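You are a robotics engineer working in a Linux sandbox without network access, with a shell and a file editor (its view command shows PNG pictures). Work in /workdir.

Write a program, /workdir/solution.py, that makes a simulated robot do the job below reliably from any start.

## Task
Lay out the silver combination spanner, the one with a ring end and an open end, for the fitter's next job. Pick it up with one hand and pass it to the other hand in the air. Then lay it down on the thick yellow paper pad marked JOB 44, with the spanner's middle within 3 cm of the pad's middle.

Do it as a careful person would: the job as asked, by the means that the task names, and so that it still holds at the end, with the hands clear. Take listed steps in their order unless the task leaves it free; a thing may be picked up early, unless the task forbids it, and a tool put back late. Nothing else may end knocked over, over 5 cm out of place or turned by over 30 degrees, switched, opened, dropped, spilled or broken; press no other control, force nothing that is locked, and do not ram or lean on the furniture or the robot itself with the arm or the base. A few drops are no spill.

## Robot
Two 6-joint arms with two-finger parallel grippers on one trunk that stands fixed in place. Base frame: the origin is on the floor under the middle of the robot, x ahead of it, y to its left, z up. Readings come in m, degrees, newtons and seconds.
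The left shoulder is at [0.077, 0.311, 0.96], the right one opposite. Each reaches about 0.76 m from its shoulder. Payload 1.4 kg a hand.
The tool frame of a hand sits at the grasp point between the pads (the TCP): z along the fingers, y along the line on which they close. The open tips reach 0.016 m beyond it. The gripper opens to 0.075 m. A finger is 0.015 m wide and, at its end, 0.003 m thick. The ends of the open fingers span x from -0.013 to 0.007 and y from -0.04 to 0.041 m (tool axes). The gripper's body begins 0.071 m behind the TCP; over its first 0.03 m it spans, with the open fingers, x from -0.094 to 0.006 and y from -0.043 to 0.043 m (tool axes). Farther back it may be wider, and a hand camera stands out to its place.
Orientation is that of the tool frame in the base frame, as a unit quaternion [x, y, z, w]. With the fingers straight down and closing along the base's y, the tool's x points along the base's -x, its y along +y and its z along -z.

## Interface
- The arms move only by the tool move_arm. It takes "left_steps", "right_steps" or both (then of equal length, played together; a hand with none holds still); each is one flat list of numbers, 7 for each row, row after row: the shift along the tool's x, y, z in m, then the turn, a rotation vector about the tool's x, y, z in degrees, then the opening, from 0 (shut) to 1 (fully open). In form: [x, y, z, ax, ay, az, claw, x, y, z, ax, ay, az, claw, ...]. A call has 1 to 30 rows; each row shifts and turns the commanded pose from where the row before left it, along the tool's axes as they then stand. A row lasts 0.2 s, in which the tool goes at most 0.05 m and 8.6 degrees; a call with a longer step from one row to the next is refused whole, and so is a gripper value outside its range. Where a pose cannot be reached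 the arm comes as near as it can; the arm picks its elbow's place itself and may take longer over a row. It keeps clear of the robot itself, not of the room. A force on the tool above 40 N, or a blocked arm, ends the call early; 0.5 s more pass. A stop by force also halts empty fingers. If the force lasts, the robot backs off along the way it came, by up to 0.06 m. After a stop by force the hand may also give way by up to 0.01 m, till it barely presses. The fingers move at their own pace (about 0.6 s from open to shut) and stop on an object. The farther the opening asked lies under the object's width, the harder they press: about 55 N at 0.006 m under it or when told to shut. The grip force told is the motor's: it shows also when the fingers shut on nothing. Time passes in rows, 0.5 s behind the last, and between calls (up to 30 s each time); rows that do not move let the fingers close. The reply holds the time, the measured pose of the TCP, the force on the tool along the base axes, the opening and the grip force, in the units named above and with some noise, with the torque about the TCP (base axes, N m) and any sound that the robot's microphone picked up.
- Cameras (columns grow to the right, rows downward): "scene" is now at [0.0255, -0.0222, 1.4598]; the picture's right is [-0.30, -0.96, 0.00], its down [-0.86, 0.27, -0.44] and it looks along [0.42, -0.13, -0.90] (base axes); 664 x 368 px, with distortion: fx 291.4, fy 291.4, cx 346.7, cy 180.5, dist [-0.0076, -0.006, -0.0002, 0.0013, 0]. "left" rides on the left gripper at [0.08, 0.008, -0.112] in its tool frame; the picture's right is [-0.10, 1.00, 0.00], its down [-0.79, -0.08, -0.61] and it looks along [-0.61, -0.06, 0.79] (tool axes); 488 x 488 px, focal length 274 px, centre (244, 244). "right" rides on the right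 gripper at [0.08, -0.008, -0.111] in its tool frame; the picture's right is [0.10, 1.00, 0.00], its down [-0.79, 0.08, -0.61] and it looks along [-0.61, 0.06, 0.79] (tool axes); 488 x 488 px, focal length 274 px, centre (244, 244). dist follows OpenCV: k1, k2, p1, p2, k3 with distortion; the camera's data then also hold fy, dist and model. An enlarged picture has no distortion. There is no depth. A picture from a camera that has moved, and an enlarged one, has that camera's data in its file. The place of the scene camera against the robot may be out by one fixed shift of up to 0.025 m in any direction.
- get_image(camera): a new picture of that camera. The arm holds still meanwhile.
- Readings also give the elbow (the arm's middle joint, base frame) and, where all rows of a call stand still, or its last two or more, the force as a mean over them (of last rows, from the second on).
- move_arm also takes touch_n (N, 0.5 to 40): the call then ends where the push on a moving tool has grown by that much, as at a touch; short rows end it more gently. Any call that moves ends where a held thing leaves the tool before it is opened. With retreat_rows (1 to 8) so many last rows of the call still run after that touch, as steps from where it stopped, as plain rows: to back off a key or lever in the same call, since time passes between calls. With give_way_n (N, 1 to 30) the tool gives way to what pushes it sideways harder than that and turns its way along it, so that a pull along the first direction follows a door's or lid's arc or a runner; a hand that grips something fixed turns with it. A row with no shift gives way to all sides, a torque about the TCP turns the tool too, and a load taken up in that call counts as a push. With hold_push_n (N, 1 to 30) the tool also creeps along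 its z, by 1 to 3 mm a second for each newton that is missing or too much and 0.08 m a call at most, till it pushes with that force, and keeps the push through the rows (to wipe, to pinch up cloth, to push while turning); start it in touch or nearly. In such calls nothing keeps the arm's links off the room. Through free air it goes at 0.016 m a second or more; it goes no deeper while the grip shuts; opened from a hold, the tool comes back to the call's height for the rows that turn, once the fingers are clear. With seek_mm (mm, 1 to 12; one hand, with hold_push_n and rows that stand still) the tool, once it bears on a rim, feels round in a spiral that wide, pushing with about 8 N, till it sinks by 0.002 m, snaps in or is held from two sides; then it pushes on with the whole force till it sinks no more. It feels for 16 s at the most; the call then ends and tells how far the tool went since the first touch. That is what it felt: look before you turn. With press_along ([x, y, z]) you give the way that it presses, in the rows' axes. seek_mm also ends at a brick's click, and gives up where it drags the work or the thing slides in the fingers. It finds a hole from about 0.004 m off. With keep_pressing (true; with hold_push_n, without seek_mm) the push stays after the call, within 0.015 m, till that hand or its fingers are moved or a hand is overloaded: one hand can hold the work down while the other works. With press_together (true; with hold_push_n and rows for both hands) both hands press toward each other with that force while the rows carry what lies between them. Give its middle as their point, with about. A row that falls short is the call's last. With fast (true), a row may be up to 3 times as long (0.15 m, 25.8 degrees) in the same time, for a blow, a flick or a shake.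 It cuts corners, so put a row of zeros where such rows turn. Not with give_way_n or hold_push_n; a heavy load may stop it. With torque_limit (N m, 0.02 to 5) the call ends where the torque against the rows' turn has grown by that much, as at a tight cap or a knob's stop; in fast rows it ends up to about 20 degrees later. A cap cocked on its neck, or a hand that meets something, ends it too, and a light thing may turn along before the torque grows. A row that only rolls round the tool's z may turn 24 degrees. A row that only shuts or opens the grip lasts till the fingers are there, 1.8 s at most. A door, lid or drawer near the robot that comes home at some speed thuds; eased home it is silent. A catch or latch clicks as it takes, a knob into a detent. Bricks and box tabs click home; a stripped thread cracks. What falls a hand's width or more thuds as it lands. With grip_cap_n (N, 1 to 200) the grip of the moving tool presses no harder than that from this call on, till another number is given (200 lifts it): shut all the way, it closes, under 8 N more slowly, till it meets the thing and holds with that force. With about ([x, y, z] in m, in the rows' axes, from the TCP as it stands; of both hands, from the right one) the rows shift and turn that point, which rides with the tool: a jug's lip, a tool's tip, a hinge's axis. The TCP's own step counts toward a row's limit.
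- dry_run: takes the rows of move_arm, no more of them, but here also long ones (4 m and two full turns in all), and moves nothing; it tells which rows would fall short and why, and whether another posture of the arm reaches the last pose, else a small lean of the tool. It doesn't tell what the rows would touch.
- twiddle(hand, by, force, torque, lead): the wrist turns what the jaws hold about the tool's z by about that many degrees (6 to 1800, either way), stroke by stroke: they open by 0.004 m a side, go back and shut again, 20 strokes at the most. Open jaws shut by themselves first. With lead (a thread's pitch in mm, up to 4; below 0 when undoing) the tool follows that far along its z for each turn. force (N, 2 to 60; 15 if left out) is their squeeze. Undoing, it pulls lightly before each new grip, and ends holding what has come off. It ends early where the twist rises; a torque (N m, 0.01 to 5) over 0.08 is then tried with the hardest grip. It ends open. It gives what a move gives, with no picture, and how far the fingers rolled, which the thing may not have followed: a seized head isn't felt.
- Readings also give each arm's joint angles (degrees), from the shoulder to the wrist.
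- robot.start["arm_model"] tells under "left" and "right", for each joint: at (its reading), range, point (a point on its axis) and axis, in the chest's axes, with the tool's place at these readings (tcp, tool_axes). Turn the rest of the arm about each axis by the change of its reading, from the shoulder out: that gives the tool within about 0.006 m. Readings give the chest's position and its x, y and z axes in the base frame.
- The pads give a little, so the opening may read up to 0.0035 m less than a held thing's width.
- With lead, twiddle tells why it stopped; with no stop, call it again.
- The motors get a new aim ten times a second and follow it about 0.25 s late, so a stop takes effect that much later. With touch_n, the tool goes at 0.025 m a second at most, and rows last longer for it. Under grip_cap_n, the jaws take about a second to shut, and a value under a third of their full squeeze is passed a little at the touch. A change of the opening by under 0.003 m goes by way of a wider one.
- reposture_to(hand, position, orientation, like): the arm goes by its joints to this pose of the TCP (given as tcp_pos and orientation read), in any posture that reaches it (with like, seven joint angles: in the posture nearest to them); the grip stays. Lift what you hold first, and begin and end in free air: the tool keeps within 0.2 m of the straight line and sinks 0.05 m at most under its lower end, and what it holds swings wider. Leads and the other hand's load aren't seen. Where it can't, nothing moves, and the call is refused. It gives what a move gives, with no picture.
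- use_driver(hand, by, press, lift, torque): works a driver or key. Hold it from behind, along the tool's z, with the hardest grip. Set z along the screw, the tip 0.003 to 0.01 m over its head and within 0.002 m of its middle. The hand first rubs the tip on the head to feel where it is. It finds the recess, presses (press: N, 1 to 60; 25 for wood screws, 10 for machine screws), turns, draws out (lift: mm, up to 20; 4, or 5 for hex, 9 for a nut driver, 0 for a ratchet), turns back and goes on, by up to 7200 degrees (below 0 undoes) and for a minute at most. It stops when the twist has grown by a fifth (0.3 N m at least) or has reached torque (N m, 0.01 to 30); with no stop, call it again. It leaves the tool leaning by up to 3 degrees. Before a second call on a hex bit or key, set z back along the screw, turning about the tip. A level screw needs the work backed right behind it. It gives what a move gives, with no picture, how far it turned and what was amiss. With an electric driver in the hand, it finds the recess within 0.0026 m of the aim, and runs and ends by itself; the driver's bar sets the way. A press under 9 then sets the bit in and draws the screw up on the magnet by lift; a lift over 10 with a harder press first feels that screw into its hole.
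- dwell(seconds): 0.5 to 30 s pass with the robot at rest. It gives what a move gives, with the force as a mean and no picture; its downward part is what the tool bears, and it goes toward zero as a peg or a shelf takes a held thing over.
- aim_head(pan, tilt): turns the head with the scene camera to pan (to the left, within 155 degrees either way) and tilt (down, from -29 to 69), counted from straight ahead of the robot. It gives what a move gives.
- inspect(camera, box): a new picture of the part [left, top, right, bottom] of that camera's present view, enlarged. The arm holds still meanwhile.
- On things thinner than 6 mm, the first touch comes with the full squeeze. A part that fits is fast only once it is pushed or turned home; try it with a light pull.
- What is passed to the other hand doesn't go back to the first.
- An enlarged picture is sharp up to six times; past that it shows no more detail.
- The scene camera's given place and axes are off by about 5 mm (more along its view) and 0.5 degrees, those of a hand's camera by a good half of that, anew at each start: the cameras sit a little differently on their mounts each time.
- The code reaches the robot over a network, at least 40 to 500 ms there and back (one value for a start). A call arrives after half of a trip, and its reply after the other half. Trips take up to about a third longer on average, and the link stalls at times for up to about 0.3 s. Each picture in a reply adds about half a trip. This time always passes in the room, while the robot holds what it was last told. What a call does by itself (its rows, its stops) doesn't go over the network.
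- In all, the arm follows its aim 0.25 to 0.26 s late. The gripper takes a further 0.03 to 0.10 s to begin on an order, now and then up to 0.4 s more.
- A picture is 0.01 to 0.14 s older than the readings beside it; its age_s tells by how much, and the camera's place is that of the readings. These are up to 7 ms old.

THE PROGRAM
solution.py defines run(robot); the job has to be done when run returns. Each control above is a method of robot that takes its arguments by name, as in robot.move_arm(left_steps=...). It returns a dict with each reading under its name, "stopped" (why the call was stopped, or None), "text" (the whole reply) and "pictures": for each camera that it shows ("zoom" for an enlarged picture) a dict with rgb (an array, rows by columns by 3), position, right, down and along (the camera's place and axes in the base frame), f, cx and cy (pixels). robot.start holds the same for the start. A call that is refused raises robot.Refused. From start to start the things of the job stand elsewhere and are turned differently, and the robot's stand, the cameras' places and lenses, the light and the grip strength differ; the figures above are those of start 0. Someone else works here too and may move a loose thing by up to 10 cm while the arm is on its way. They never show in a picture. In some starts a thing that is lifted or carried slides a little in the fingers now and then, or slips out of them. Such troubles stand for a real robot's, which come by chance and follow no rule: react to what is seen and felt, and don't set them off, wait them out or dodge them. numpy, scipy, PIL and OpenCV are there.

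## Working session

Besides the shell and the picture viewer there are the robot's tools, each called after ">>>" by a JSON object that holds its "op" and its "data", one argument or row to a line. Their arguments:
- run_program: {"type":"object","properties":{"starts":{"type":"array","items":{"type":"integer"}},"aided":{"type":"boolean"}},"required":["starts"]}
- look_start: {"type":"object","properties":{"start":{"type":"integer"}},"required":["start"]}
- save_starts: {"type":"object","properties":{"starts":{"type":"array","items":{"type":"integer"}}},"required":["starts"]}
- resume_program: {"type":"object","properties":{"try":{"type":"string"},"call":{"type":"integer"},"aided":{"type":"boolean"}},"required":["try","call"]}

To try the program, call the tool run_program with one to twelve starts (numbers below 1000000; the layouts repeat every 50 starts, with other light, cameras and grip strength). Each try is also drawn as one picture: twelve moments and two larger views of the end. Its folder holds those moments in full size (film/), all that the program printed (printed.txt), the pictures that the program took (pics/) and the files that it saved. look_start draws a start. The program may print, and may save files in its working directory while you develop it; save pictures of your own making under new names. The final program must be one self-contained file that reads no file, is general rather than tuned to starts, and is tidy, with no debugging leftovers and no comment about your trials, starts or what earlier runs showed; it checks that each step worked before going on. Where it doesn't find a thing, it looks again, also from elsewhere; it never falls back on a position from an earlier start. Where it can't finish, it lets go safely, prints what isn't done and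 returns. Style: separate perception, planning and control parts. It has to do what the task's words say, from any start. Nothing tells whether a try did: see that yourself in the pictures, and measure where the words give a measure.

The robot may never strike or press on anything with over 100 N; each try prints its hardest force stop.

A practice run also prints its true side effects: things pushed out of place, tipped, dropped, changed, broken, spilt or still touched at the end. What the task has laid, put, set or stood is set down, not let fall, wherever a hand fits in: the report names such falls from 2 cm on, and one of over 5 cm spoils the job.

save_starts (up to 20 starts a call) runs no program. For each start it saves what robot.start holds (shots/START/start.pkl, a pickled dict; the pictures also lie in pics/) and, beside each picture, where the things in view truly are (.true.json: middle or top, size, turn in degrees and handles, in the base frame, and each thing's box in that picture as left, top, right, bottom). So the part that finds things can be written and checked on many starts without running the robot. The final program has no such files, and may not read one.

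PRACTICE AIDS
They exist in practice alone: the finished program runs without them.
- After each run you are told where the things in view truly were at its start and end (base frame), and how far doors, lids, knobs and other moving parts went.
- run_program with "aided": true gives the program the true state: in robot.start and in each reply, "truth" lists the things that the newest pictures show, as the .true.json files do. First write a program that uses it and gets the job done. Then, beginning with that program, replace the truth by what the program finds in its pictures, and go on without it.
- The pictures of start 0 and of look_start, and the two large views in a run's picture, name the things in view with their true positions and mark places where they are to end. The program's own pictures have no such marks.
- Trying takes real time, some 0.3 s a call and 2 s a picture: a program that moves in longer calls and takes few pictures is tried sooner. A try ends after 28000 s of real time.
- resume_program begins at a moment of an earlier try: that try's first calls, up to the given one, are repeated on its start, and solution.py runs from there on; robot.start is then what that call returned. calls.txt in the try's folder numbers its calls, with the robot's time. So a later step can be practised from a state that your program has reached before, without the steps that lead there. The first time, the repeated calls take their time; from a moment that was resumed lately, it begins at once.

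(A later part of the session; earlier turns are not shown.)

View /workdir/dev/m0.png

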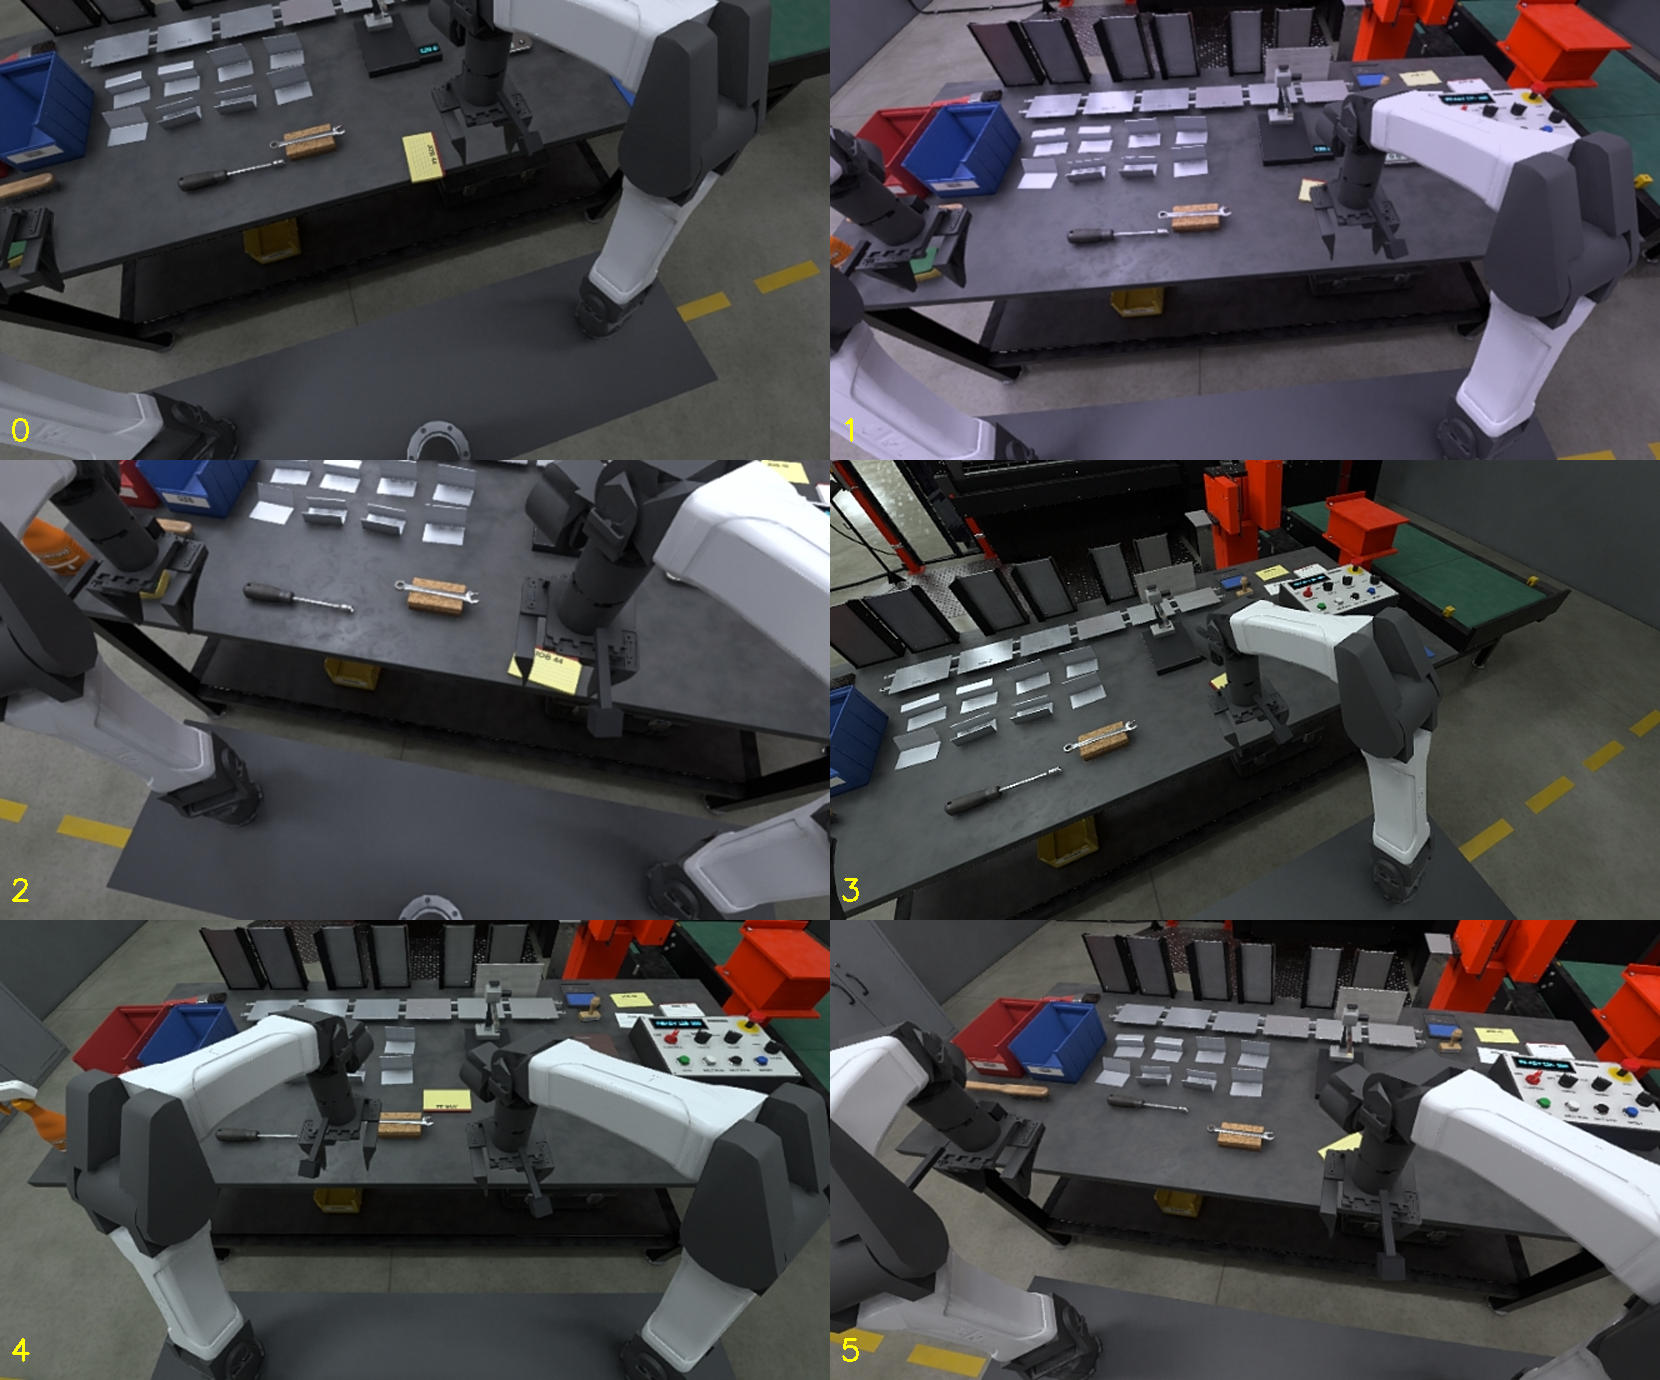

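View /workdir/dev/m6.png

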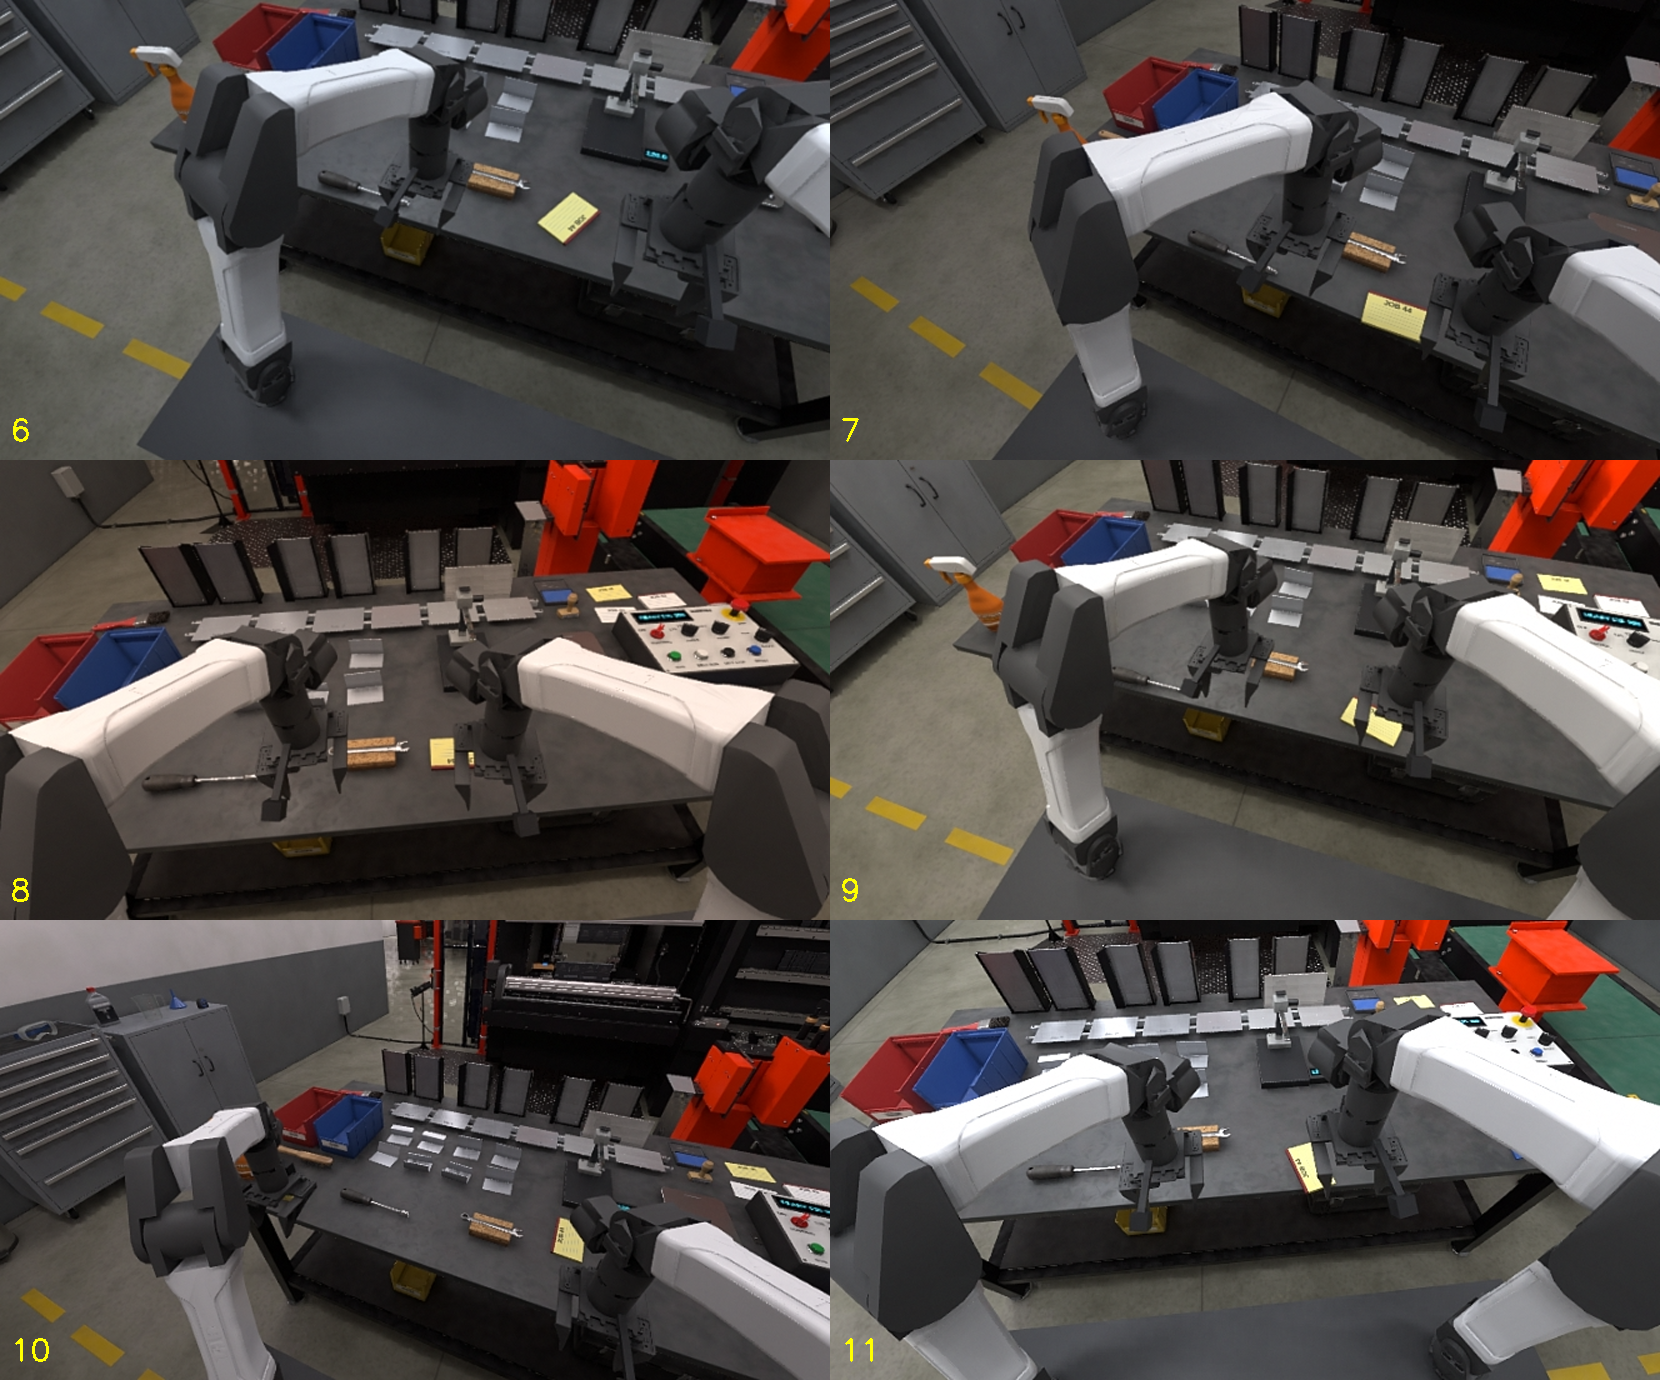

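View /workdir/dev/m24.png

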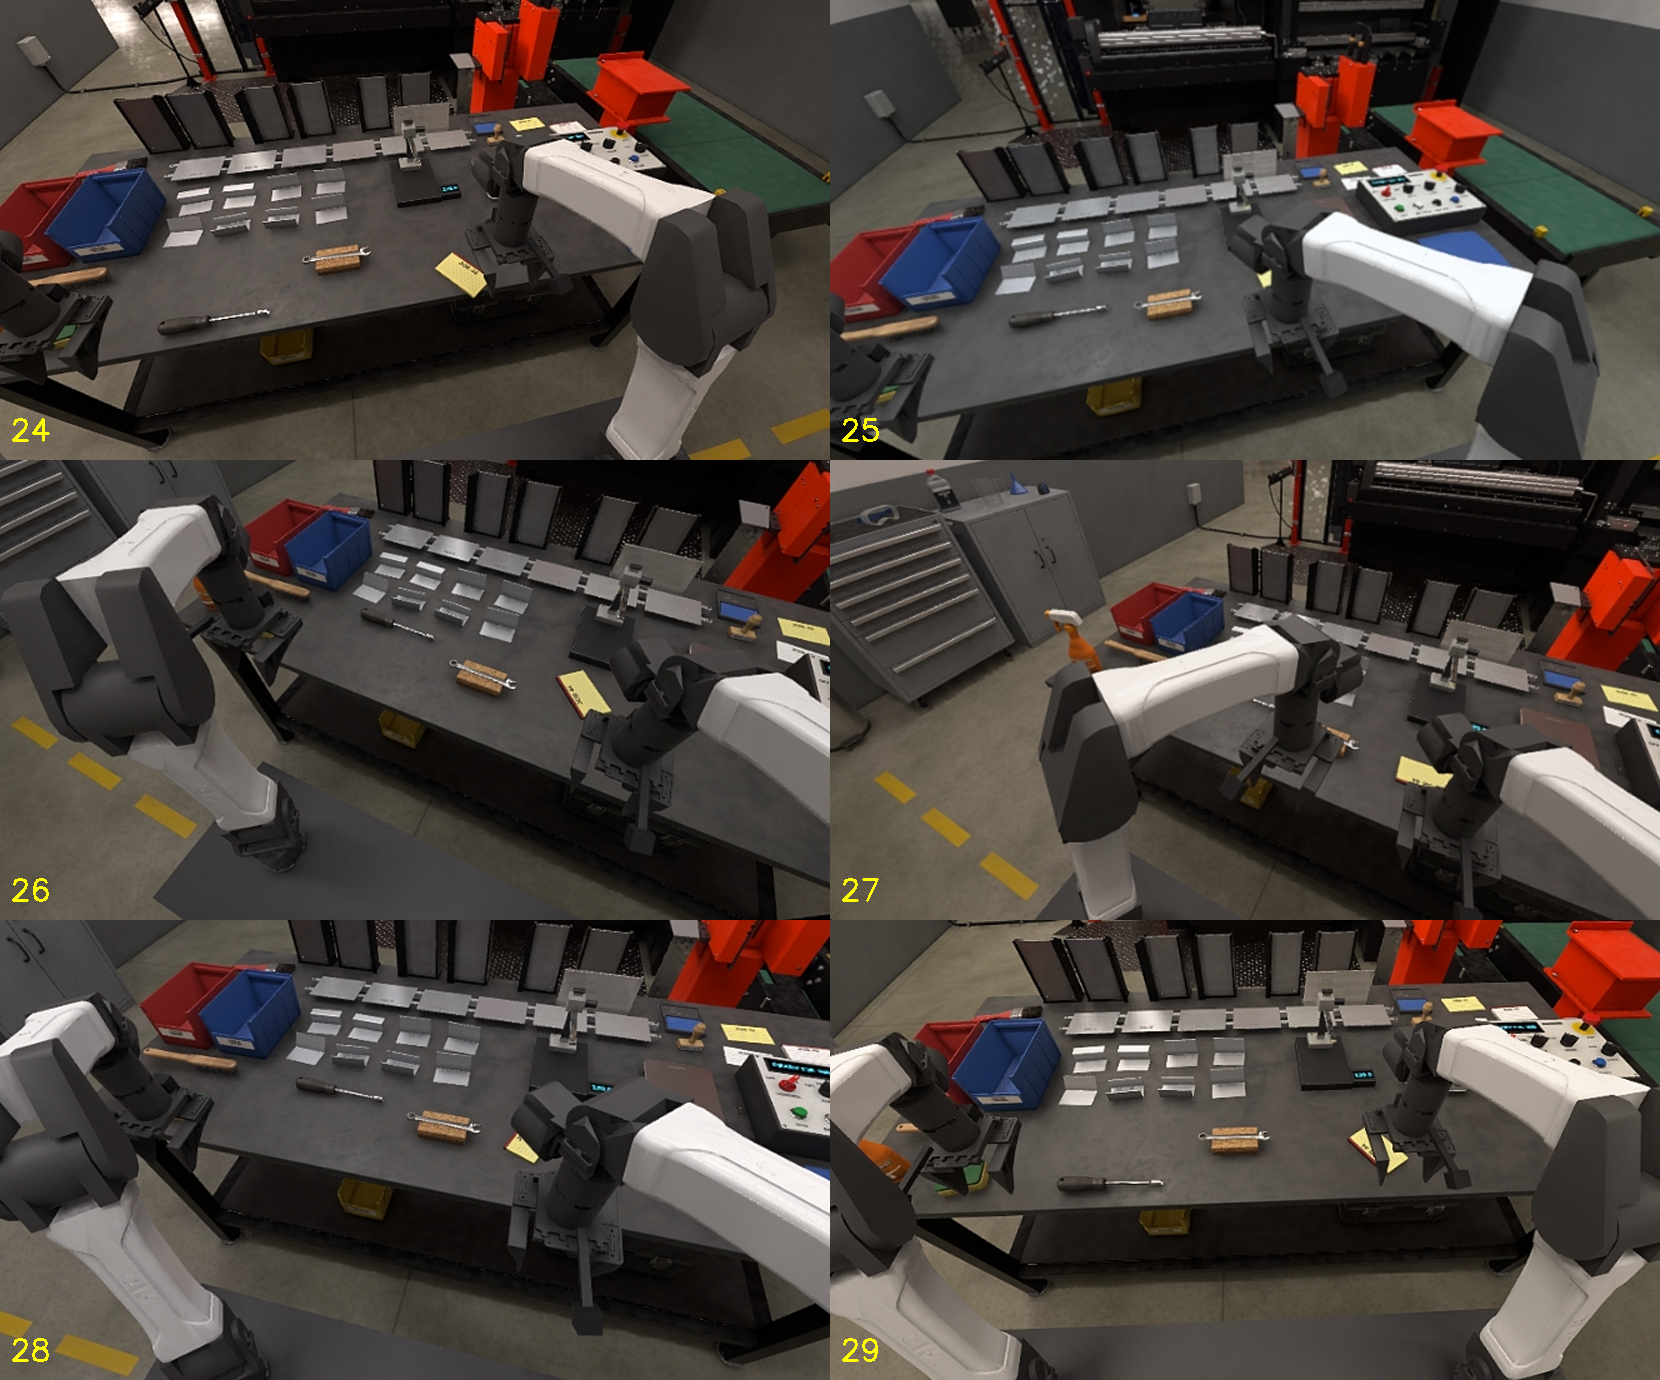

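```bash
cd /workdir; cat > solution.py <<'E'
import numpy as np, pickle
from scipy.spatial.transform import Rotation as Rot

def pose(r, h):
    return np.array(r[h+'_tcp_pos']), Rot.from_quat(r[h+'_orientation']).as_matrix()

def rows(p0,R0,p1,R1,g,step=0.03,ang=7):
    rv=Rot.from_matrix(R0.T@R1).as_rotvec()
    n=int(max(1,np.ceil(np.linalg.norm(p1-p0)/step),np.ceil(np.degrees(np.linalg.norm(rv))/ang)))
    out=[]
    for i in range(n):
        Ri=R0@Rot.from_rotvec(rv*i/n).as_matrix()
        out+=list(Ri.T@(p1-p0)/n)+list(np.degrees(rv)/n)+[g]
    return [float(v) for v in out]

def frame(z,x):
    z=np.array(z,float);z/=np.linalg.norm(z);x=np.array(x,float);x-=z*(x@z);x/=np.linalg.norm(x)
    return np.column_stack([x,np.cross(z,x),z])

def run(robot):
    r=robot.start
    print([k for k in r], r.get('truth'))
    cmd={h:pose(r,h) for h in ('left','right')}
    def show(r,h,tag):
        p,R=pose(r,h)
        print(tag,r['time'],h,'err mm',np.round((p-cmd[h][0])*1000,1),'rot',np.round(np.degrees(Rot.from_matrix(R@cmd[h][1].T).as_rotvec()),2),'F',r[h+'_wrist_force'],r[h+'_joint angles'],r['stopped'],list(r['pictures']))
    def go(h,p,R,g=1.0,**k):
        p=np.array(p,float)
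        r=robot.move_arm(**{h+'_steps':rows(*cmd[h],p,R,g)},**k)
        cmd[h]=(p,R); show(r,h,'go'); return r
    r=go('right',[0.3,-0.42,1.0],frame([0,0,-1],[-1,0,0]))
    print(r['text'])
    for i in range(3):
        r=robot.move_arm(right_steps=[0,0,0,0,0,0,1]); show(r,'right','zero')
    r=robot.aim_head(pan=0,tilt=52); print(r['text'])
    r=robot.get_image(camera='scene'); print(r['text'])
    c=r['pictures']['scene']
    d=np.array([0.63,0.1,0.792])-c['position']
    u=c['cx']+c['f']*(d@c['right'])/(d@c['along']); v=c['cy']+c['f']*(d@c['down'])/(d@c['along'])
    r=robot.inspect(camera='scene',box=[int(u-50),int(v-30),int(u+50),int(v+30)]); print(r['text'])
    print({k:(v if k!='rgb' else v.shape) for k,v in r['pictures']['zoom'].items()})
    r=robot.inspect(camera='scene',box=[int(u-100),int(v-80),int(u+150),int(v+60)]); print(r['text'])
    print({k:(v if k!='rgb' else v.shape) for k,v in r['pictures']['zoom'].items()})
    Rg=frame([0,0,-1],[0,1,0])
    r=go('left',[0.63,0.12,0.93],Rg)
    robot.get_image(camera='left')
    r=go('left',[0.63,0.12,0.87],Rg)
    robot.get_image(camera='left')
    r=go('left',[0.63,0.12,0.84],Rg,0.5)
    r=robot.get_image(camera='left');show(r,'left','img')
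    r=robot.inspect(camera='left',box=[144,100,344,400]); print(r['text'])
    print({k:(v if k!='rgb' else v.shape) for k,v in r['pictures']['zoom'].items()})
    for d in ([0.002,0,0],[0.002,0,0],[0.002,0,0],[-0.002,0,0],[-0.002,0,0],[-0.002,0,0],[0,0.003,0],[0,0.003,0],[0,-0.003,0],[0,-0.003,0],[0,0,0.003],[0,0,0.003],[0,0,-0.003],[0,0,-0.003]):
        print(d); go('left',cmd['left'][0]+d,Rg,0.5)
    r=go('left',[0.63,0.12,0.9],Rg,0.0)
    r=robot.get_image(camera='left');print(r['text'])
E
```

```text
(no output)
```

>>> {"op": "run_program", "data": {
  "starts": [0],
  "aided": true
}}

```text
start 0: the program crashed; ended at 13 s after 14 calls; force stops 0; side effects: none; picture: runs/004_start0/film.png
truly, at the start (base frame, m): spanner middle [0.63, 0.1, 0.792], turned -90.0 degrees; job card pad middle [0.518, -0.143, 0.764], turned 175.0 degrees; sponge middle [0.55, 0.72, 0.776]; nut driver middle [0.6, 0.283, 0.775], turned -90.0 degrees
truly, at the end (base frame, m): spanner middle [0.63, 0.1, 0.792], turned -90.0 degrees; job card pad middle [0.518, -0.143, 0.764], turned 175.0 degrees; nut driver middle [0.6, 0.283, 0.775], turned -90.0 degrees; sanding block middle [0.63, 0.1, 0.775], turned -90.0 degrees; channel bracket middle [0.82, 0.26, 0.775], turned -93.0 degrees; channel bracket middle [0.82, 0.4, 0.775], turned -85.0 degrees; angle bracket middle [0.818, 0.12, 0.787], turned -87.0 degrees; splayed bracket middle [0.818, 0.53, 0.779], turned -95.0 degrees; sponge middle [0.55, 0.72, 0.776]
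 80.0, 90.6, -22.6] None []
time: 6.1
left_tcp_pos: [0.3355, 0.5115, 0.9468]
left_orientation: [-0.002, 1.0, 0.007, 0.001]
left_wrist_force: [0.0, 0.2, -0.1]
left_ft_torque: [0.01, 0.03, -0.02]
left_grip_width: 0.0749
left_grip_force: 0.1
left_joint angles: [-33.3, 24.4, 0.0, 82.3, 72.7, 90.6, -33.1]
left_elbow: [0.1665, 0.3716, 1.2014]
right_tcp_pos: [0.2979, -0.4207, 0.9997]
right_orientation: [0.002, 1.0, -0.006, 0.001]
right_wrist_force: [-3.7, 1.5, -2.5]
right_ft_torque: [-0.05, -0.02, -0.04]
right_grip_width: 0.075
right_grip_force: 0.0
right_joint angles: [-22.9, 7.3, 0.0, 92.3, 80.0, 90.6, -22.6]
right_elbow: [0.1091, -0.3241, 1.2246]
chest position: [0.0002, -0.0001, 0.9601]
chest axes: [[1.0, 0.0, 0.0], [0.0, 1.0, 0.0], [0.0, 0.0, 1.0]]
head pan, tilt: [0.0, 52.1]
taken
6.16 times; it has an f, cx and cy of its own
{'position': array([0.0466, 0.    , 1.4769]), 'right': array([ 2.e-04, -1.e+00,  0.e+00]), 'down': array([-7.886e-01, -1.000e-04, -6.149e-01]), 'along': array([ 6.149e-01,  1.000e-04, -7.886e-01]), 'f': 1796.4, 'cx': 534.1, 'cy': 268.3, 'age_s': 0.03, 'rgb': (370, 664, 3)}
2.63 times; it has an f, cx and cy of its own
{'position': array([0.0466, 0.    , 1.4769]), 'right': array([ 2.e-04, -1.e+00,  0.e+00]), 'down': array([-7.886e-01, -1.000e-04, -6.149e-01]), 'along': array([ 6.149e-01,  1.000e-04, -7.886e-01]), 'f': 767.5, 'cx': 353.0, 'cy': 247.2, 'age_s': 0.027, 'rgb': (370, 664, 3)}
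go 9.6 left err mm [-125.3  161.7    9.1] rot [-0.25 -0.91 37.28] F [-8.6, 0.6, -2.3] [6.5, 50.5, 0.0, 41.4, 87.2, 90.2, -46.2] None []
go 11.0 left err mm [-122.  161.    8.] rot [-0.25 -0.91 37.28] F [2.2, 0.3, 1.9] [6.5, 49.8, 0.0, 56.5, 72.7, 90.2, -46.2] None []
go 12.3 left err mm [-120.3  161.8   12.3] rot [-0.49 -1.32 37.12] F [2.8, -0.7, 2.0] [6.4, 50.6, 0.0, 61.1, 67.0, 90.1, -46.5] None []
Traceback (most recent call last):
  File "solution.py", line 50, in run
    r=robot.get_image(camera='left');show(r,'left','img')
                                     ~~~~^^^^^^^^^^^^^^^^
  File "solution.py", line 25, in show
    p,R=pose(r,h)
        ~~~~^^^^^
  File "solution.py", line 5, in pose
    return np.array(r[h+'_tcp_pos']), Rot.from_quat(r[h+'_orientation']).as_matrix()
                    ~^^^^^^^^^^^^^^
KeyError: 'left_tcp_pos'
```

```bash
cd /workdir; ls runs/004_start0 runs/004_start0/*/; cat runs/004_start0/calls.txt; cut -c1-400 runs/004_start0/printed.txt | head -50
```

```text
runs/004_start0:
calls.txt
film
film.png
pics
printed.txt
solution.py

runs/004_start0/film/:
00_0s.png
01_0s.png
02_6s.png
03_6s.png
04_6s.png
05_6s.png
06_6s.png
07_12s.png
08_12s.png
09_12s.png
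10_13s.png
11_13s.png

runs/004_start0/pics/:
000_left.json
000_left.png
000_right.json
000_right.png
000_scene.json
000_scene.png
007_scene.json
007_scene.png
008_zoom.json
008_zoom.png
009_zoom.json
009_zoom.png
011_left.json
011_left.png
013_left.json
013_left.png
016_left.json
016_left.png
1 2.2 s move_arm
2 3.0 s move_arm
3 3.9 s move_arm
4 4.7 s move_arm
5 6.1 s aim_head
6 6.2 s get_image
7 6.4 s inspect
8 6.7 s inspect
9 9.6 s move_arm
10 9.7 s get_image
11 11.0 s move_arm
12 11.2 s get_image
13 12.3 s move_arm
14 12.4 s get_image
['stopped', 'text', 'time', 'left_tcp_pos', 'left_orientation', 'left_wrist_force', 'left_ft_torque', 'left_grip_width', 'left_grip_force', 'left_joint angles', 'left_elbow', 'right_tcp_pos', 'right_orientation', 'right_wrist_force', 'right_ft_torque', 'right_grip_width', 'right_grip_force', 'right_joint angles', 'right_elbow', 'chest position', 'chest axes', 'head pan, tilt', 'truth', 'pictures',
go 2.2 right err mm [-2.4 -0.7 -0.4] rot [-0.69  0.   -0.23] F [-3.1, 1.4, -2.8] [-22.9, 7.3, 0.0, 92.3, 80.1, 90.6, -22.7] None []
time: 2.2
left_tcp_pos: [0.3355, 0.5115, 0.9468]
left_orientation: [-0.002, 1.0, 0.007, 0.001]
left_wrist_force: [-0.5, -0.5, 0.0]
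left_ft_torque: [0.0, 0.01, 0.0]
left_grip_width: 0.0749
left_grip_force: 0.1
left_joint angles: [-33.3, 24.4, 0.0, 82.3, 72.7, 90.6, -33.1]
left_elbow: [0.1665, 0.3716, 1.2014]
right_tcp_pos: [0.2976, -0.4207, 0.9996]
right_orientation: [0.002, 1.0, -0.006, 0.0]
right_wrist_force: [-3.1, 1.4, -2.8]
right_ft_torque: [-0.09, -0.04, -0.03]
right_grip_width: 0.075
right_grip_force: 0.0
right_joint angles: [-22.9, 7.3, 0.0, 92.3, 80.1, 90.6, -22.7]
right_elbow: [0.1091, -0.3241, 1.2246]
right joints allow a turn about the tool's z of: [150.0, -100.0]
chest position: [0.0002, -0.0001, 0.9601]
chest axes: [[1.0, 0.0, 0.0], [0.0, 1.0, 0.0], [0.0, 0.0, 1.0]]
head pan, tilt: [-17.2, 63.7]
zero 3.0 right err mm [-2.2 -0.7 -0.4] rot [-0.69 -0.11 -0.23] F [-3.6, 1.5, -2.8] [-22.9, 7.3, 0.0, 92.3, 80.0, 90.6, -22.6] None []
zero 3.9 right err mm [-2.2 -0.7 -0.4] rot [-0.69 -0.11 -0.23] F [-3.1, 0.4, -1.8] [-22.9, 7.3, 0.0, 92.3, 80.0, 90.6, -22.6] None []
zero 4.7 right err mm [-2.2 -0.7 -0.3] rot [-0.69 -0.11 -0.23] F [-3.3, 1.9, -1.8] [-22.9, 7.3, 0.0, 92.3, 80.0, 90.6, -22.6] None []
time: 6.1
left_tcp_pos: [0.3355, 0.5115, 0.9468]
left_orientation: [-0.002, 1.0, 0.007, 0.001]
left_wrist_force: [0.0, 0.2, -0.1]
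left_ft_torque: [0.01, 0.03, -0.02]
left_grip_width: 0.0749
left_grip_force: 0.1
left_joint angles: [-33.3, 24.4, 0.0, 82.3, 72.7, 90.6, -33.1]
left_elbow: [0.1665, 0.3716, 1.2014]
right_tcp_pos: [0.2979, -0.4207, 0.9997]
right_orientation: [0.002, 1.0, -0.006, 0.001]
right_wrist_force: [-3.7, 1.5, -2.5]
right_ft_torque: [-0.05, -0.02, -0.04]
right_grip_width: 0.075
right_grip_force: 0.0
right_joint angles: [-22.9, 7.3, 0.0, 92.3, 80.0, 90.6, -22.6]
right_elbow: [0.1091, -0.3241, 1.2246]
chest position: [0.0002, -0.0001, 0.9601]
chest axes: [[1.0, 0.0, 0.0], [0.0, 1.0, 0.0], [0.0, 0.0, 1.0]]
head pan, tilt: [0.0, 52.1]
taken
6.16 times; it has an f, cx and cy of its own
{'position': array([0.0466, 0.    , 1.4769]), 'right': array([ 2.e-04, -1.e+00,  0.e+00]), 'down': array([-7.886e-01, -1.000e-04, -6.149e-01]), 'along': array([ 6.149e-01,  1.000e-04, -7.886e-01]), 'f': 1796.4, 'cx': 534.1, 'cy': 268.3, 'age_s': 0.03, 'rgb': (370, 664, 3)}
2.63 times; it has an f, cx and cy of its own
```

View /workdir/runs/004_start0/film.png

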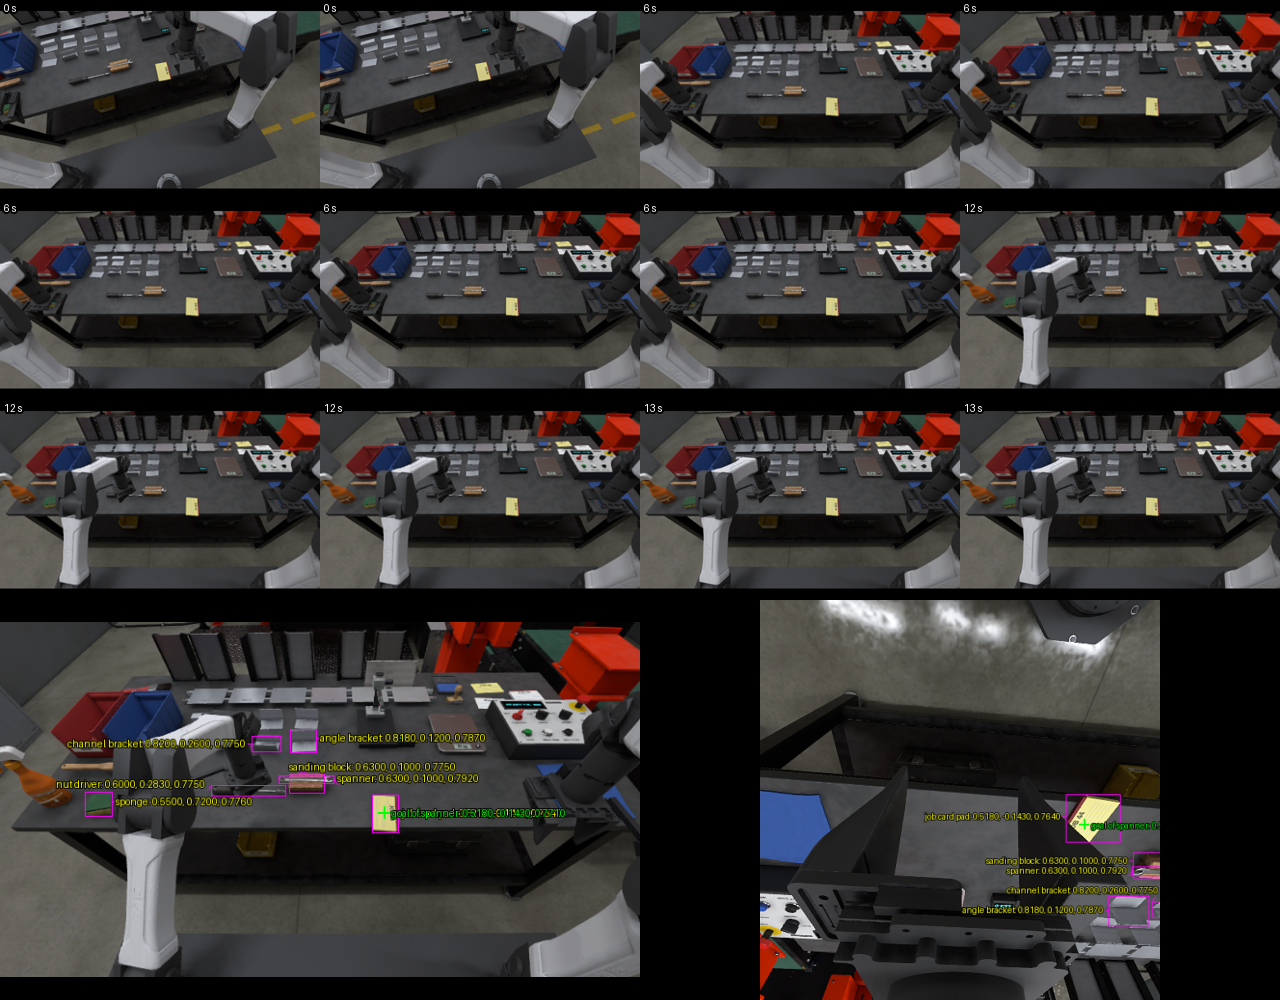

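View /workdir/runs/004_start0/pics/008_zoom.png

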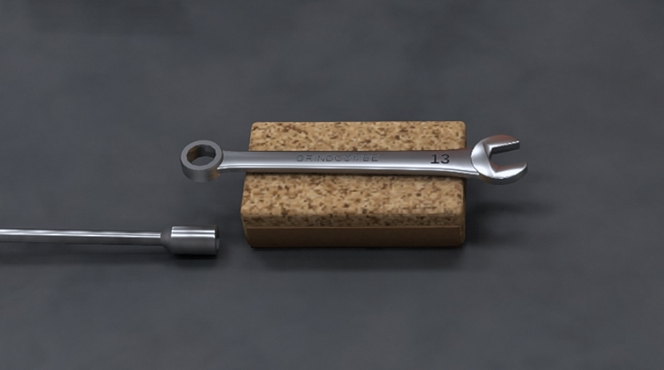

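```bash
cd /workdir; cat > dev/kin.py <<'E'
import numpy as np, pickle
from scipy.spatial.transform import Rotation as Rot
from scipy.optimize import least_squares
class Arm:
    def __init__(s,start,h):
        m=start['arm_model'][h]
        s.c=np.array(start['chest position'])
        k=[0,1,3,4,5,6]
        s.at=np.array(m['at'])[k]; s.rng=np.array(m['range'])[k]; s.pt=np.array(m['point'])[k]; s.ax=np.array(m['axis'])[k]
        s.ax/=np.linalg.norm(s.ax,axis=1)[:,None]
        s.tcp=np.array(m['tcp']); s.R=Rot.from_matrix(np.array(m['tool_axes']).T).as_matrix()
    def fk(s,q,pts=False):
        R=np.eye(3);t=np.zeros(3);P=[]
        Rs=Rot.from_rotvec(s.ax*np.radians(q-s.at)[:,None]).as_matrix()
        for i in range(6):
            P.append(R@s.pt[i]+t+s.c)
            t=t+R@(s.pt[i]-Rs[i]@s.pt[i]); R=R@Rs[i]
        if pts: return np.array(P)
        return R@s.tcp+t+s.c, R@s.R
    def ik(s,p,R,q0=None):
        def f(q):
            a,B=s.fk(q); return np.r_[a-p,0.2*Rot.from_matrix(B@R.T).as_rotvec()]
        q0=np.array([0,40,80,50,90,0.]) if q0 is None else q0
        r=least_squares(f,q0,method='lm')
        return r.x,np.linalg.norm(r.fun),np.min(np.minimum(r.x-s.rng[:,0],s.rng[:,1]-r.x))
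def frame(z,x):
    z=np.array(z,float);z/=np.linalg.norm(z);x=np.array(x,float);x-=z*(x@z);x/=np.linalg.norm(x)
    return np.column_stack([x,np.cross(z,x),z])
start=pickle.load(open('/workdir/shots/0/start.pkl','rb'))
L=Arm(start,'left');Rt=Arm(start,'right')
if __name__=='__main__':
    np.set_printoptions(precision=3,suppress=True,linewidth=200)
    print(L.fk(np.array([6.5,50.5,41.4,87.2,90.2,-46.2])))
    for tilt in (0,10,20):
      print('tilt outwards',tilt)
      for z in (0.77,0.80,0.84,0.88,0.92,0.96):
        row=[]
        for r in (0.3,0.35,0.4,0.45,0.5,0.55,0.6,0.65,0.7):
            t=np.radians(tilt)
            q,e,m=L.ik(np.array([0.06+r,0.3,z]),frame([np.sin(t),0,-np.cos(t)],[0,1,0]),np.array([0,40,80,50,90,-90.]))
            row.append('%.2f:%4.0f'%(r,m) if e<1e-3 else '%.2f:  --'%r)
        print(z,' '.join(row))
E
python3 dev/kin.py
```

```text
(array([0.505, 0.282, 0.939]), array([[-0.606,  0.795,  0.016],
       [ 0.795,  0.606,  0.002],
       [-0.008,  0.014, -1.   ]]))
tilt outwards 0
0.77 0.30:  36 0.35:  35 0.40:  34 0.45:  34 0.50:  27 0.55:  -- 0.60:  -- 0.65:  -- 0.70:  --
0.8 0.30:  36 0.35:  35 0.40:  34 0.45:  34 0.50:  22 0.55:  -- 0.60:  -- 0.65:  -- 0.70:  --
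0.84 0.30:  36 0.35:  35 0.40:  34 0.45:  27 0.50:  14 0.55:  -- 0.60:  -- 0.65:  -- 0.70:  --
0.88 0.30:  35 0.35:  32 0.40:  27 0.45:  19 0.50:   4 0.55:  -- 0.60:  -- 0.65:  -- 0.70:  --
0.92 0.30:  26 0.35:  23 0.40:  18 0.45:  10 0.50:  -- 0.55:  -- 0.60:  -- 0.65:  -- 0.70:  --
0.96 0.30:  17 0.35:  14 0.40:   9 0.45:  -0 0.50:  -- 0.55:  -- 0.60:  -- 0.65:  -- 0.70:  --
tilt outwards 10
0.77 0.30:  37 0.35:  36 0.40:  35 0.45:  34 0.50:  33 0.55:  33 0.60:  -- 0.65:  -- 0.70:  --
0.8 0.30:  37 0.35:  36 0.40:  35 0.45:  34 0.50:  33 0.55:  29 0.60:  -- 0.65:  -- 0.70:  --
0.84 0.30:  37 0.35:  36 0.40:  35 0.45:  34 0.50:  33 0.55:  21 0.60:  -- 0.65:  -- 0.70:  --
0.88 0.30:  37 0.35:  36 0.40:  35 0.45:  34 0.50:  28 0.55:   9 0.60:  -- 0.65:  -- 0.70:  --
0.92 0.30:  37 0.35:  36 0.40:  33 0.45:  28 0.50:  19 0.55:  -- 0.60:  -- 0.65:  -- 0.70:  --
0.96 0.30:  28 0.35:  27 0.40:  24 0.45:  19 0.50:   8 0.55:  -- 0.60:  -- 0.65:  -- 0.70:  --
tilt outwards 20
0.77 0.30:  28 0.35:  36 0.40:  35 0.45:  34 0.50:  33 0.55:  33 0.60:  32 0.65:  -- 0.70:  --
0.8 0.30:  30 0.35:  36 0.40:  35 0.45:  34 0.50:  33 0.55:  33 0.60:  32 0.65:  -- 0.70:  --
0.84 0.30:  34 0.35:  36 0.40:  35 0.45:  34 0.50:  33 0.55:  33 0.60:  28 0.65:  -- 0.70:  --
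0.88 0.30:  38 0.35:  36 0.40:  35 0.45:  34 0.50:  33 0.55:  33 0.60:  -- 0.65:  -- 0.70:  --
0.92 0.30:  38 0.35:  36 0.40:  35 0.45:  34 0.50:  33 0.55:  29 0.60:  -- 0.65:  -- 0.70:  --
0.96 0.30:  38 0.35:  36 0.40:  35 0.45:  34 0.50:  30 0.55:  18 0.60:  -- 0.65:  -- 0.70:  --
```

```bash
cd /workdir/dev; cat > r1.py <<'E'
from kin import *
np.set_printoptions(precision=0,suppress=True,linewidth=200)
def orient(side,pitch,roll):
    R=frame([0,0,-1],[0,side,0])
    # pitch>0: fingers point to -y ; roll>0: fingers point to +x
    return Rot.from_euler('y',-roll,degrees=True).as_matrix()@Rot.from_euler('x',-pitch,degrees=True).as_matrix()@R
for x,y in ((0.63,0.1),(0.63,0.15),(0.63,0.05),(0.58,0.05),(0.58,0.1),(0.53,0.05)):
  for s in (0.0,0.04,0.077):
    for side in (1,-1):
      out=[]
      for pitch in (0,15,25,35,45):
        best=None
        for roll in np.arange(0,40,2):
            q,e,m=L.ik(np.array([x,y+s,0.805]),orient(side,pitch,roll),np.array([10,60,50,50,90,-80.*side]))
            if e<1e-3 and m>3 and q[2]>12: best=(roll,q);break
        out.append('p%d: %s'%(pitch,'--' if best is None else '%d (J7 %d)'%(best[0],best[1][5])))
      print((x,y),s,'cam',side,' | '.join(out))
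E
python3 r1.py
```

```text
(0.63, 0.1) 0.0 cam 1 p0: 24 (J7 -66) | p15: 18 (J7 -69) | p25: 14 (J7 -71) | p35: 12 (J7 -73) | p45: 10 (J7 -74)
(0.63, 0.1) 0.0 cam -1 p0: 16 (J7 105) | p15: 12 (J7 101) | p25: 12 (J7 99) | p35: 10 (J7 98) | p45: 10 (J7 97)
(0.63, 0.1) 0.04 cam 1 p0: 20 (J7 -69) | p15: 14 (J7 -73) | p25: 12 (J7 -75) | p35: 10 (J7 -77) | p45: 10 (J7 -79)
(0.63, 0.1) 0.04 cam -1 p0: 14 (J7 101) | p15: 10 (J7 97) | p25: 10 (J7 95) | p35: 10 (J7 93) | p45: 12 (J7 91)
(0.63, 0.1) 0.077 cam 1 p0: 16 (J7 -72) | p15: 12 (J7 -77) | p25: 10 (J7 -79) | p35: 10 (J7 -82) | p45: 10 (J7 -84)
(0.63, 0.1) 0.077 cam -1 p0: 12 (J7 98) | p15: 10 (J7 93) | p25: 10 (J7 91) | p35: 12 (J7 88) | p45: 14 (J7 86)
(0.63, 0.15) 0.0 cam 1 p0: 18 (J7 -70) | p15: 14 (J7 -74) | p25: 12 (J7 -76) | p35: 10 (J7 -78) | p45: 10 (J7 -80)
(0.63, 0.15) 0.0 cam -1 p0: 12 (J7 100) | p15: 10 (J7 96) | p25: 10 (J7 94) | p35: 10 (J7 92) | p45: 12 (J7 90)
(0.63, 0.15) 0.04 cam 1 p0: 16 (J7 -74) | p15: 12 (J7 -78) | p25: 10 (J7 -81) | p35: 10 (J7 -83) | p45: 10 (J7 -86)
(0.63, 0.15) 0.04 cam -1 p0: 12 (J7 96) | p15: 10 (J7 92) | p25: 10 (J7 89) | p35: 12 (J7 87) | p45: 14 (J7 84)
(0.63, 0.15) 0.077 cam 1 p0: 14 (J7 -77) | p15: 10 (J7 -82) | p25: 10 (J7 -85) | p35: 10 (J7 -88) | p45: 10 (J7 -91)
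(0.63, 0.15) 0.077 cam -1 p0: 10 (J7 93) | p15: 10 (J7 88) | p25: 12 (J7 85) | p35: 14 (J7 82) | p45: 18 (J7 78)
(0.63, 0.05) 0.0 cam 1 p0: 32 (J7 -62) | p15: 22 (J7 -65) | p25: 18 (J7 -67) | p35: 14 (J7 -68) | p45: 12 (J7 -68)
(0.63, 0.05) 0.0 cam -1 p0: 20 (J7 110) | p15: 16 (J7 106) | p25: 14 (J7 105) | p35: 12 (J7 104) | p45: 12 (J7 103)
(0.63, 0.05) 0.04 cam 1 p0: 26 (J7 -65) | p15: 18 (J7 -68) | p25: 14 (J7 -70) | p35: 12 (J7 -72) | p45: 10 (J7 -73)
(0.63, 0.05) 0.04 cam -1 p0: 16 (J7 106) | p15: 12 (J7 103) | p25: 12 (J7 101) | p35: 10 (J7 99) | p45: 10 (J7 98)
(0.63, 0.05) 0.077 cam 1 p0: 22 (J7 -68) | p15: 16 (J7 -72) | p25: 12 (J7 -74) | p35: 10 (J7 -76) | p45: 10 (J7 -77)
(0.63, 0.05) 0.077 cam -1 p0: 14 (J7 103) | p15: 12 (J7 99) | p25: 10 (J7 97) | p35: 10 (J7 95) | p45: 12 (J7 93)
(0.58, 0.05) 0.0 cam 1 p0: 20 (J7 -59) | p15: 10 (J7 -63) | p25: 6 (J7 -64) | p35: 2 (J7 -65) | p45: 0 (J7 -66)
(0.58, 0.05) 0.0 cam -1 p0: 8 (J7 112) | p15: 2 (J7 108) | p25: 0 (J7 106) | p35: 0 (J7 105) | p45: 0 (J7 105)
(0.58, 0.05) 0.04 cam 1 p0: 14 (J7 -62) | p15: 6 (J7 -66) | p25: 4 (J7 -68) | p35: 0 (J7 -70) | p45: 0 (J7 -71)
(0.58, 0.05) 0.04 cam -1 p0: 4 (J7 108) | p15: 0 (J7 103) | p25: 0 (J7 101) | p35: 0 (J7 100) | p45: 0 (J7 99)
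(0.58, 0.05) 0.077 cam 1 p0: 10 (J7 -66) | p15: 4 (J7 -70) | p25: 0 (J7 -73) | p35: 0 (J7 -75) | p45: 0 (J7 -76)
(0.58, 0.05) 0.077 cam -1 p0: 2 (J7 104) | p15: 0 (J7 99) | p25: 0 (J7 97) | p35: 0 (J7 95) | p45: 0 (J7 93)
(0.58, 0.1) 0.0 cam 1 p0: 12 (J7 -63) | p15: 6 (J7 -67) | p25: 2 (J7 -70) | p35: 0 (J7 -71) | p45: 0 (J7 -72)
(0.58, 0.1) 0.0 cam -1 p0: 4 (J7 107) | p15: 0 (J7 102) | p25: 0 (J7 100) | p35: 0 (J7 99) | p45: 0 (J7 97)
(0.58, 0.1) 0.04 cam 1 p0: 8 (J7 -67) | p15: 2 (J7 -72) | p25: 0 (J7 -74) | p35: 0 (J7 -76) | p45: 0 (J7 -78)
(0.58, 0.1) 0.04 cam -1 p0: 2 (J7 102) | p15: 0 (J7 98) | p25: 0 (J7 96) | p35: 0 (J7 93) | p45: 0 (J7 91)
(0.58, 0.1) 0.077 cam 1 p0: 4 (J7 -71) | p15: 0 (J7 -76) | p25: 0 (J7 -78) | p35: 0 (J7 -81) | p45: 0 (J7 -84)
(0.58, 0.1) 0.077 cam -1 p0: 0 (J7 98) | p15: 0 (J7 94) | p25: 0 (J7 91) | p35: 0 (J7 88) | p45: 0 (J7 85)
(0.53, 0.05) 0.0 cam 1 p0: 8 (J7 -56) | p15: 0 (J7 -61) | p25: 0 (J7 -62) | p35: 0 (J7 -63) | p45: 0 (J7 -63)
(0.53, 0.05) 0.0 cam -1 p0: 0 (J7 113) | p15: 0 (J7 109) | p25: 0 (J7 108) | p35: 0 (J7 107) | p45: 0 (J7 106)
(0.53, 0.05) 0.04 cam 1 p0: 2 (J7 -61) | p15: 0 (J7 -65) | p25: 0 (J7 -67) | p35: 0 (J7 -68) | p45: 0 (J7 -69)
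(0.53, 0.05) 0.04 cam -1 p0: 0 (J7 109) | p15: 0 (J7 105) | p25: 0 (J7 103) | p35: 0 (J7 101) | p45: 0 (J7 100)
(0.53, 0.05) 0.077 cam 1 p0: 0 (J7 -65) | p15: 0 (J7 -69) | p25: 0 (J7 -71) | p35: 0 (J7 -73) | p45: 0 (J7 -75)
(0.53, 0.05) 0.077 cam -1 p0: 0 (J7 105) | p15: 0 (J7 100) | p25: 0 (J7 98) | p35: 0 (J7 96) | p45: 0 (J7 94)
```

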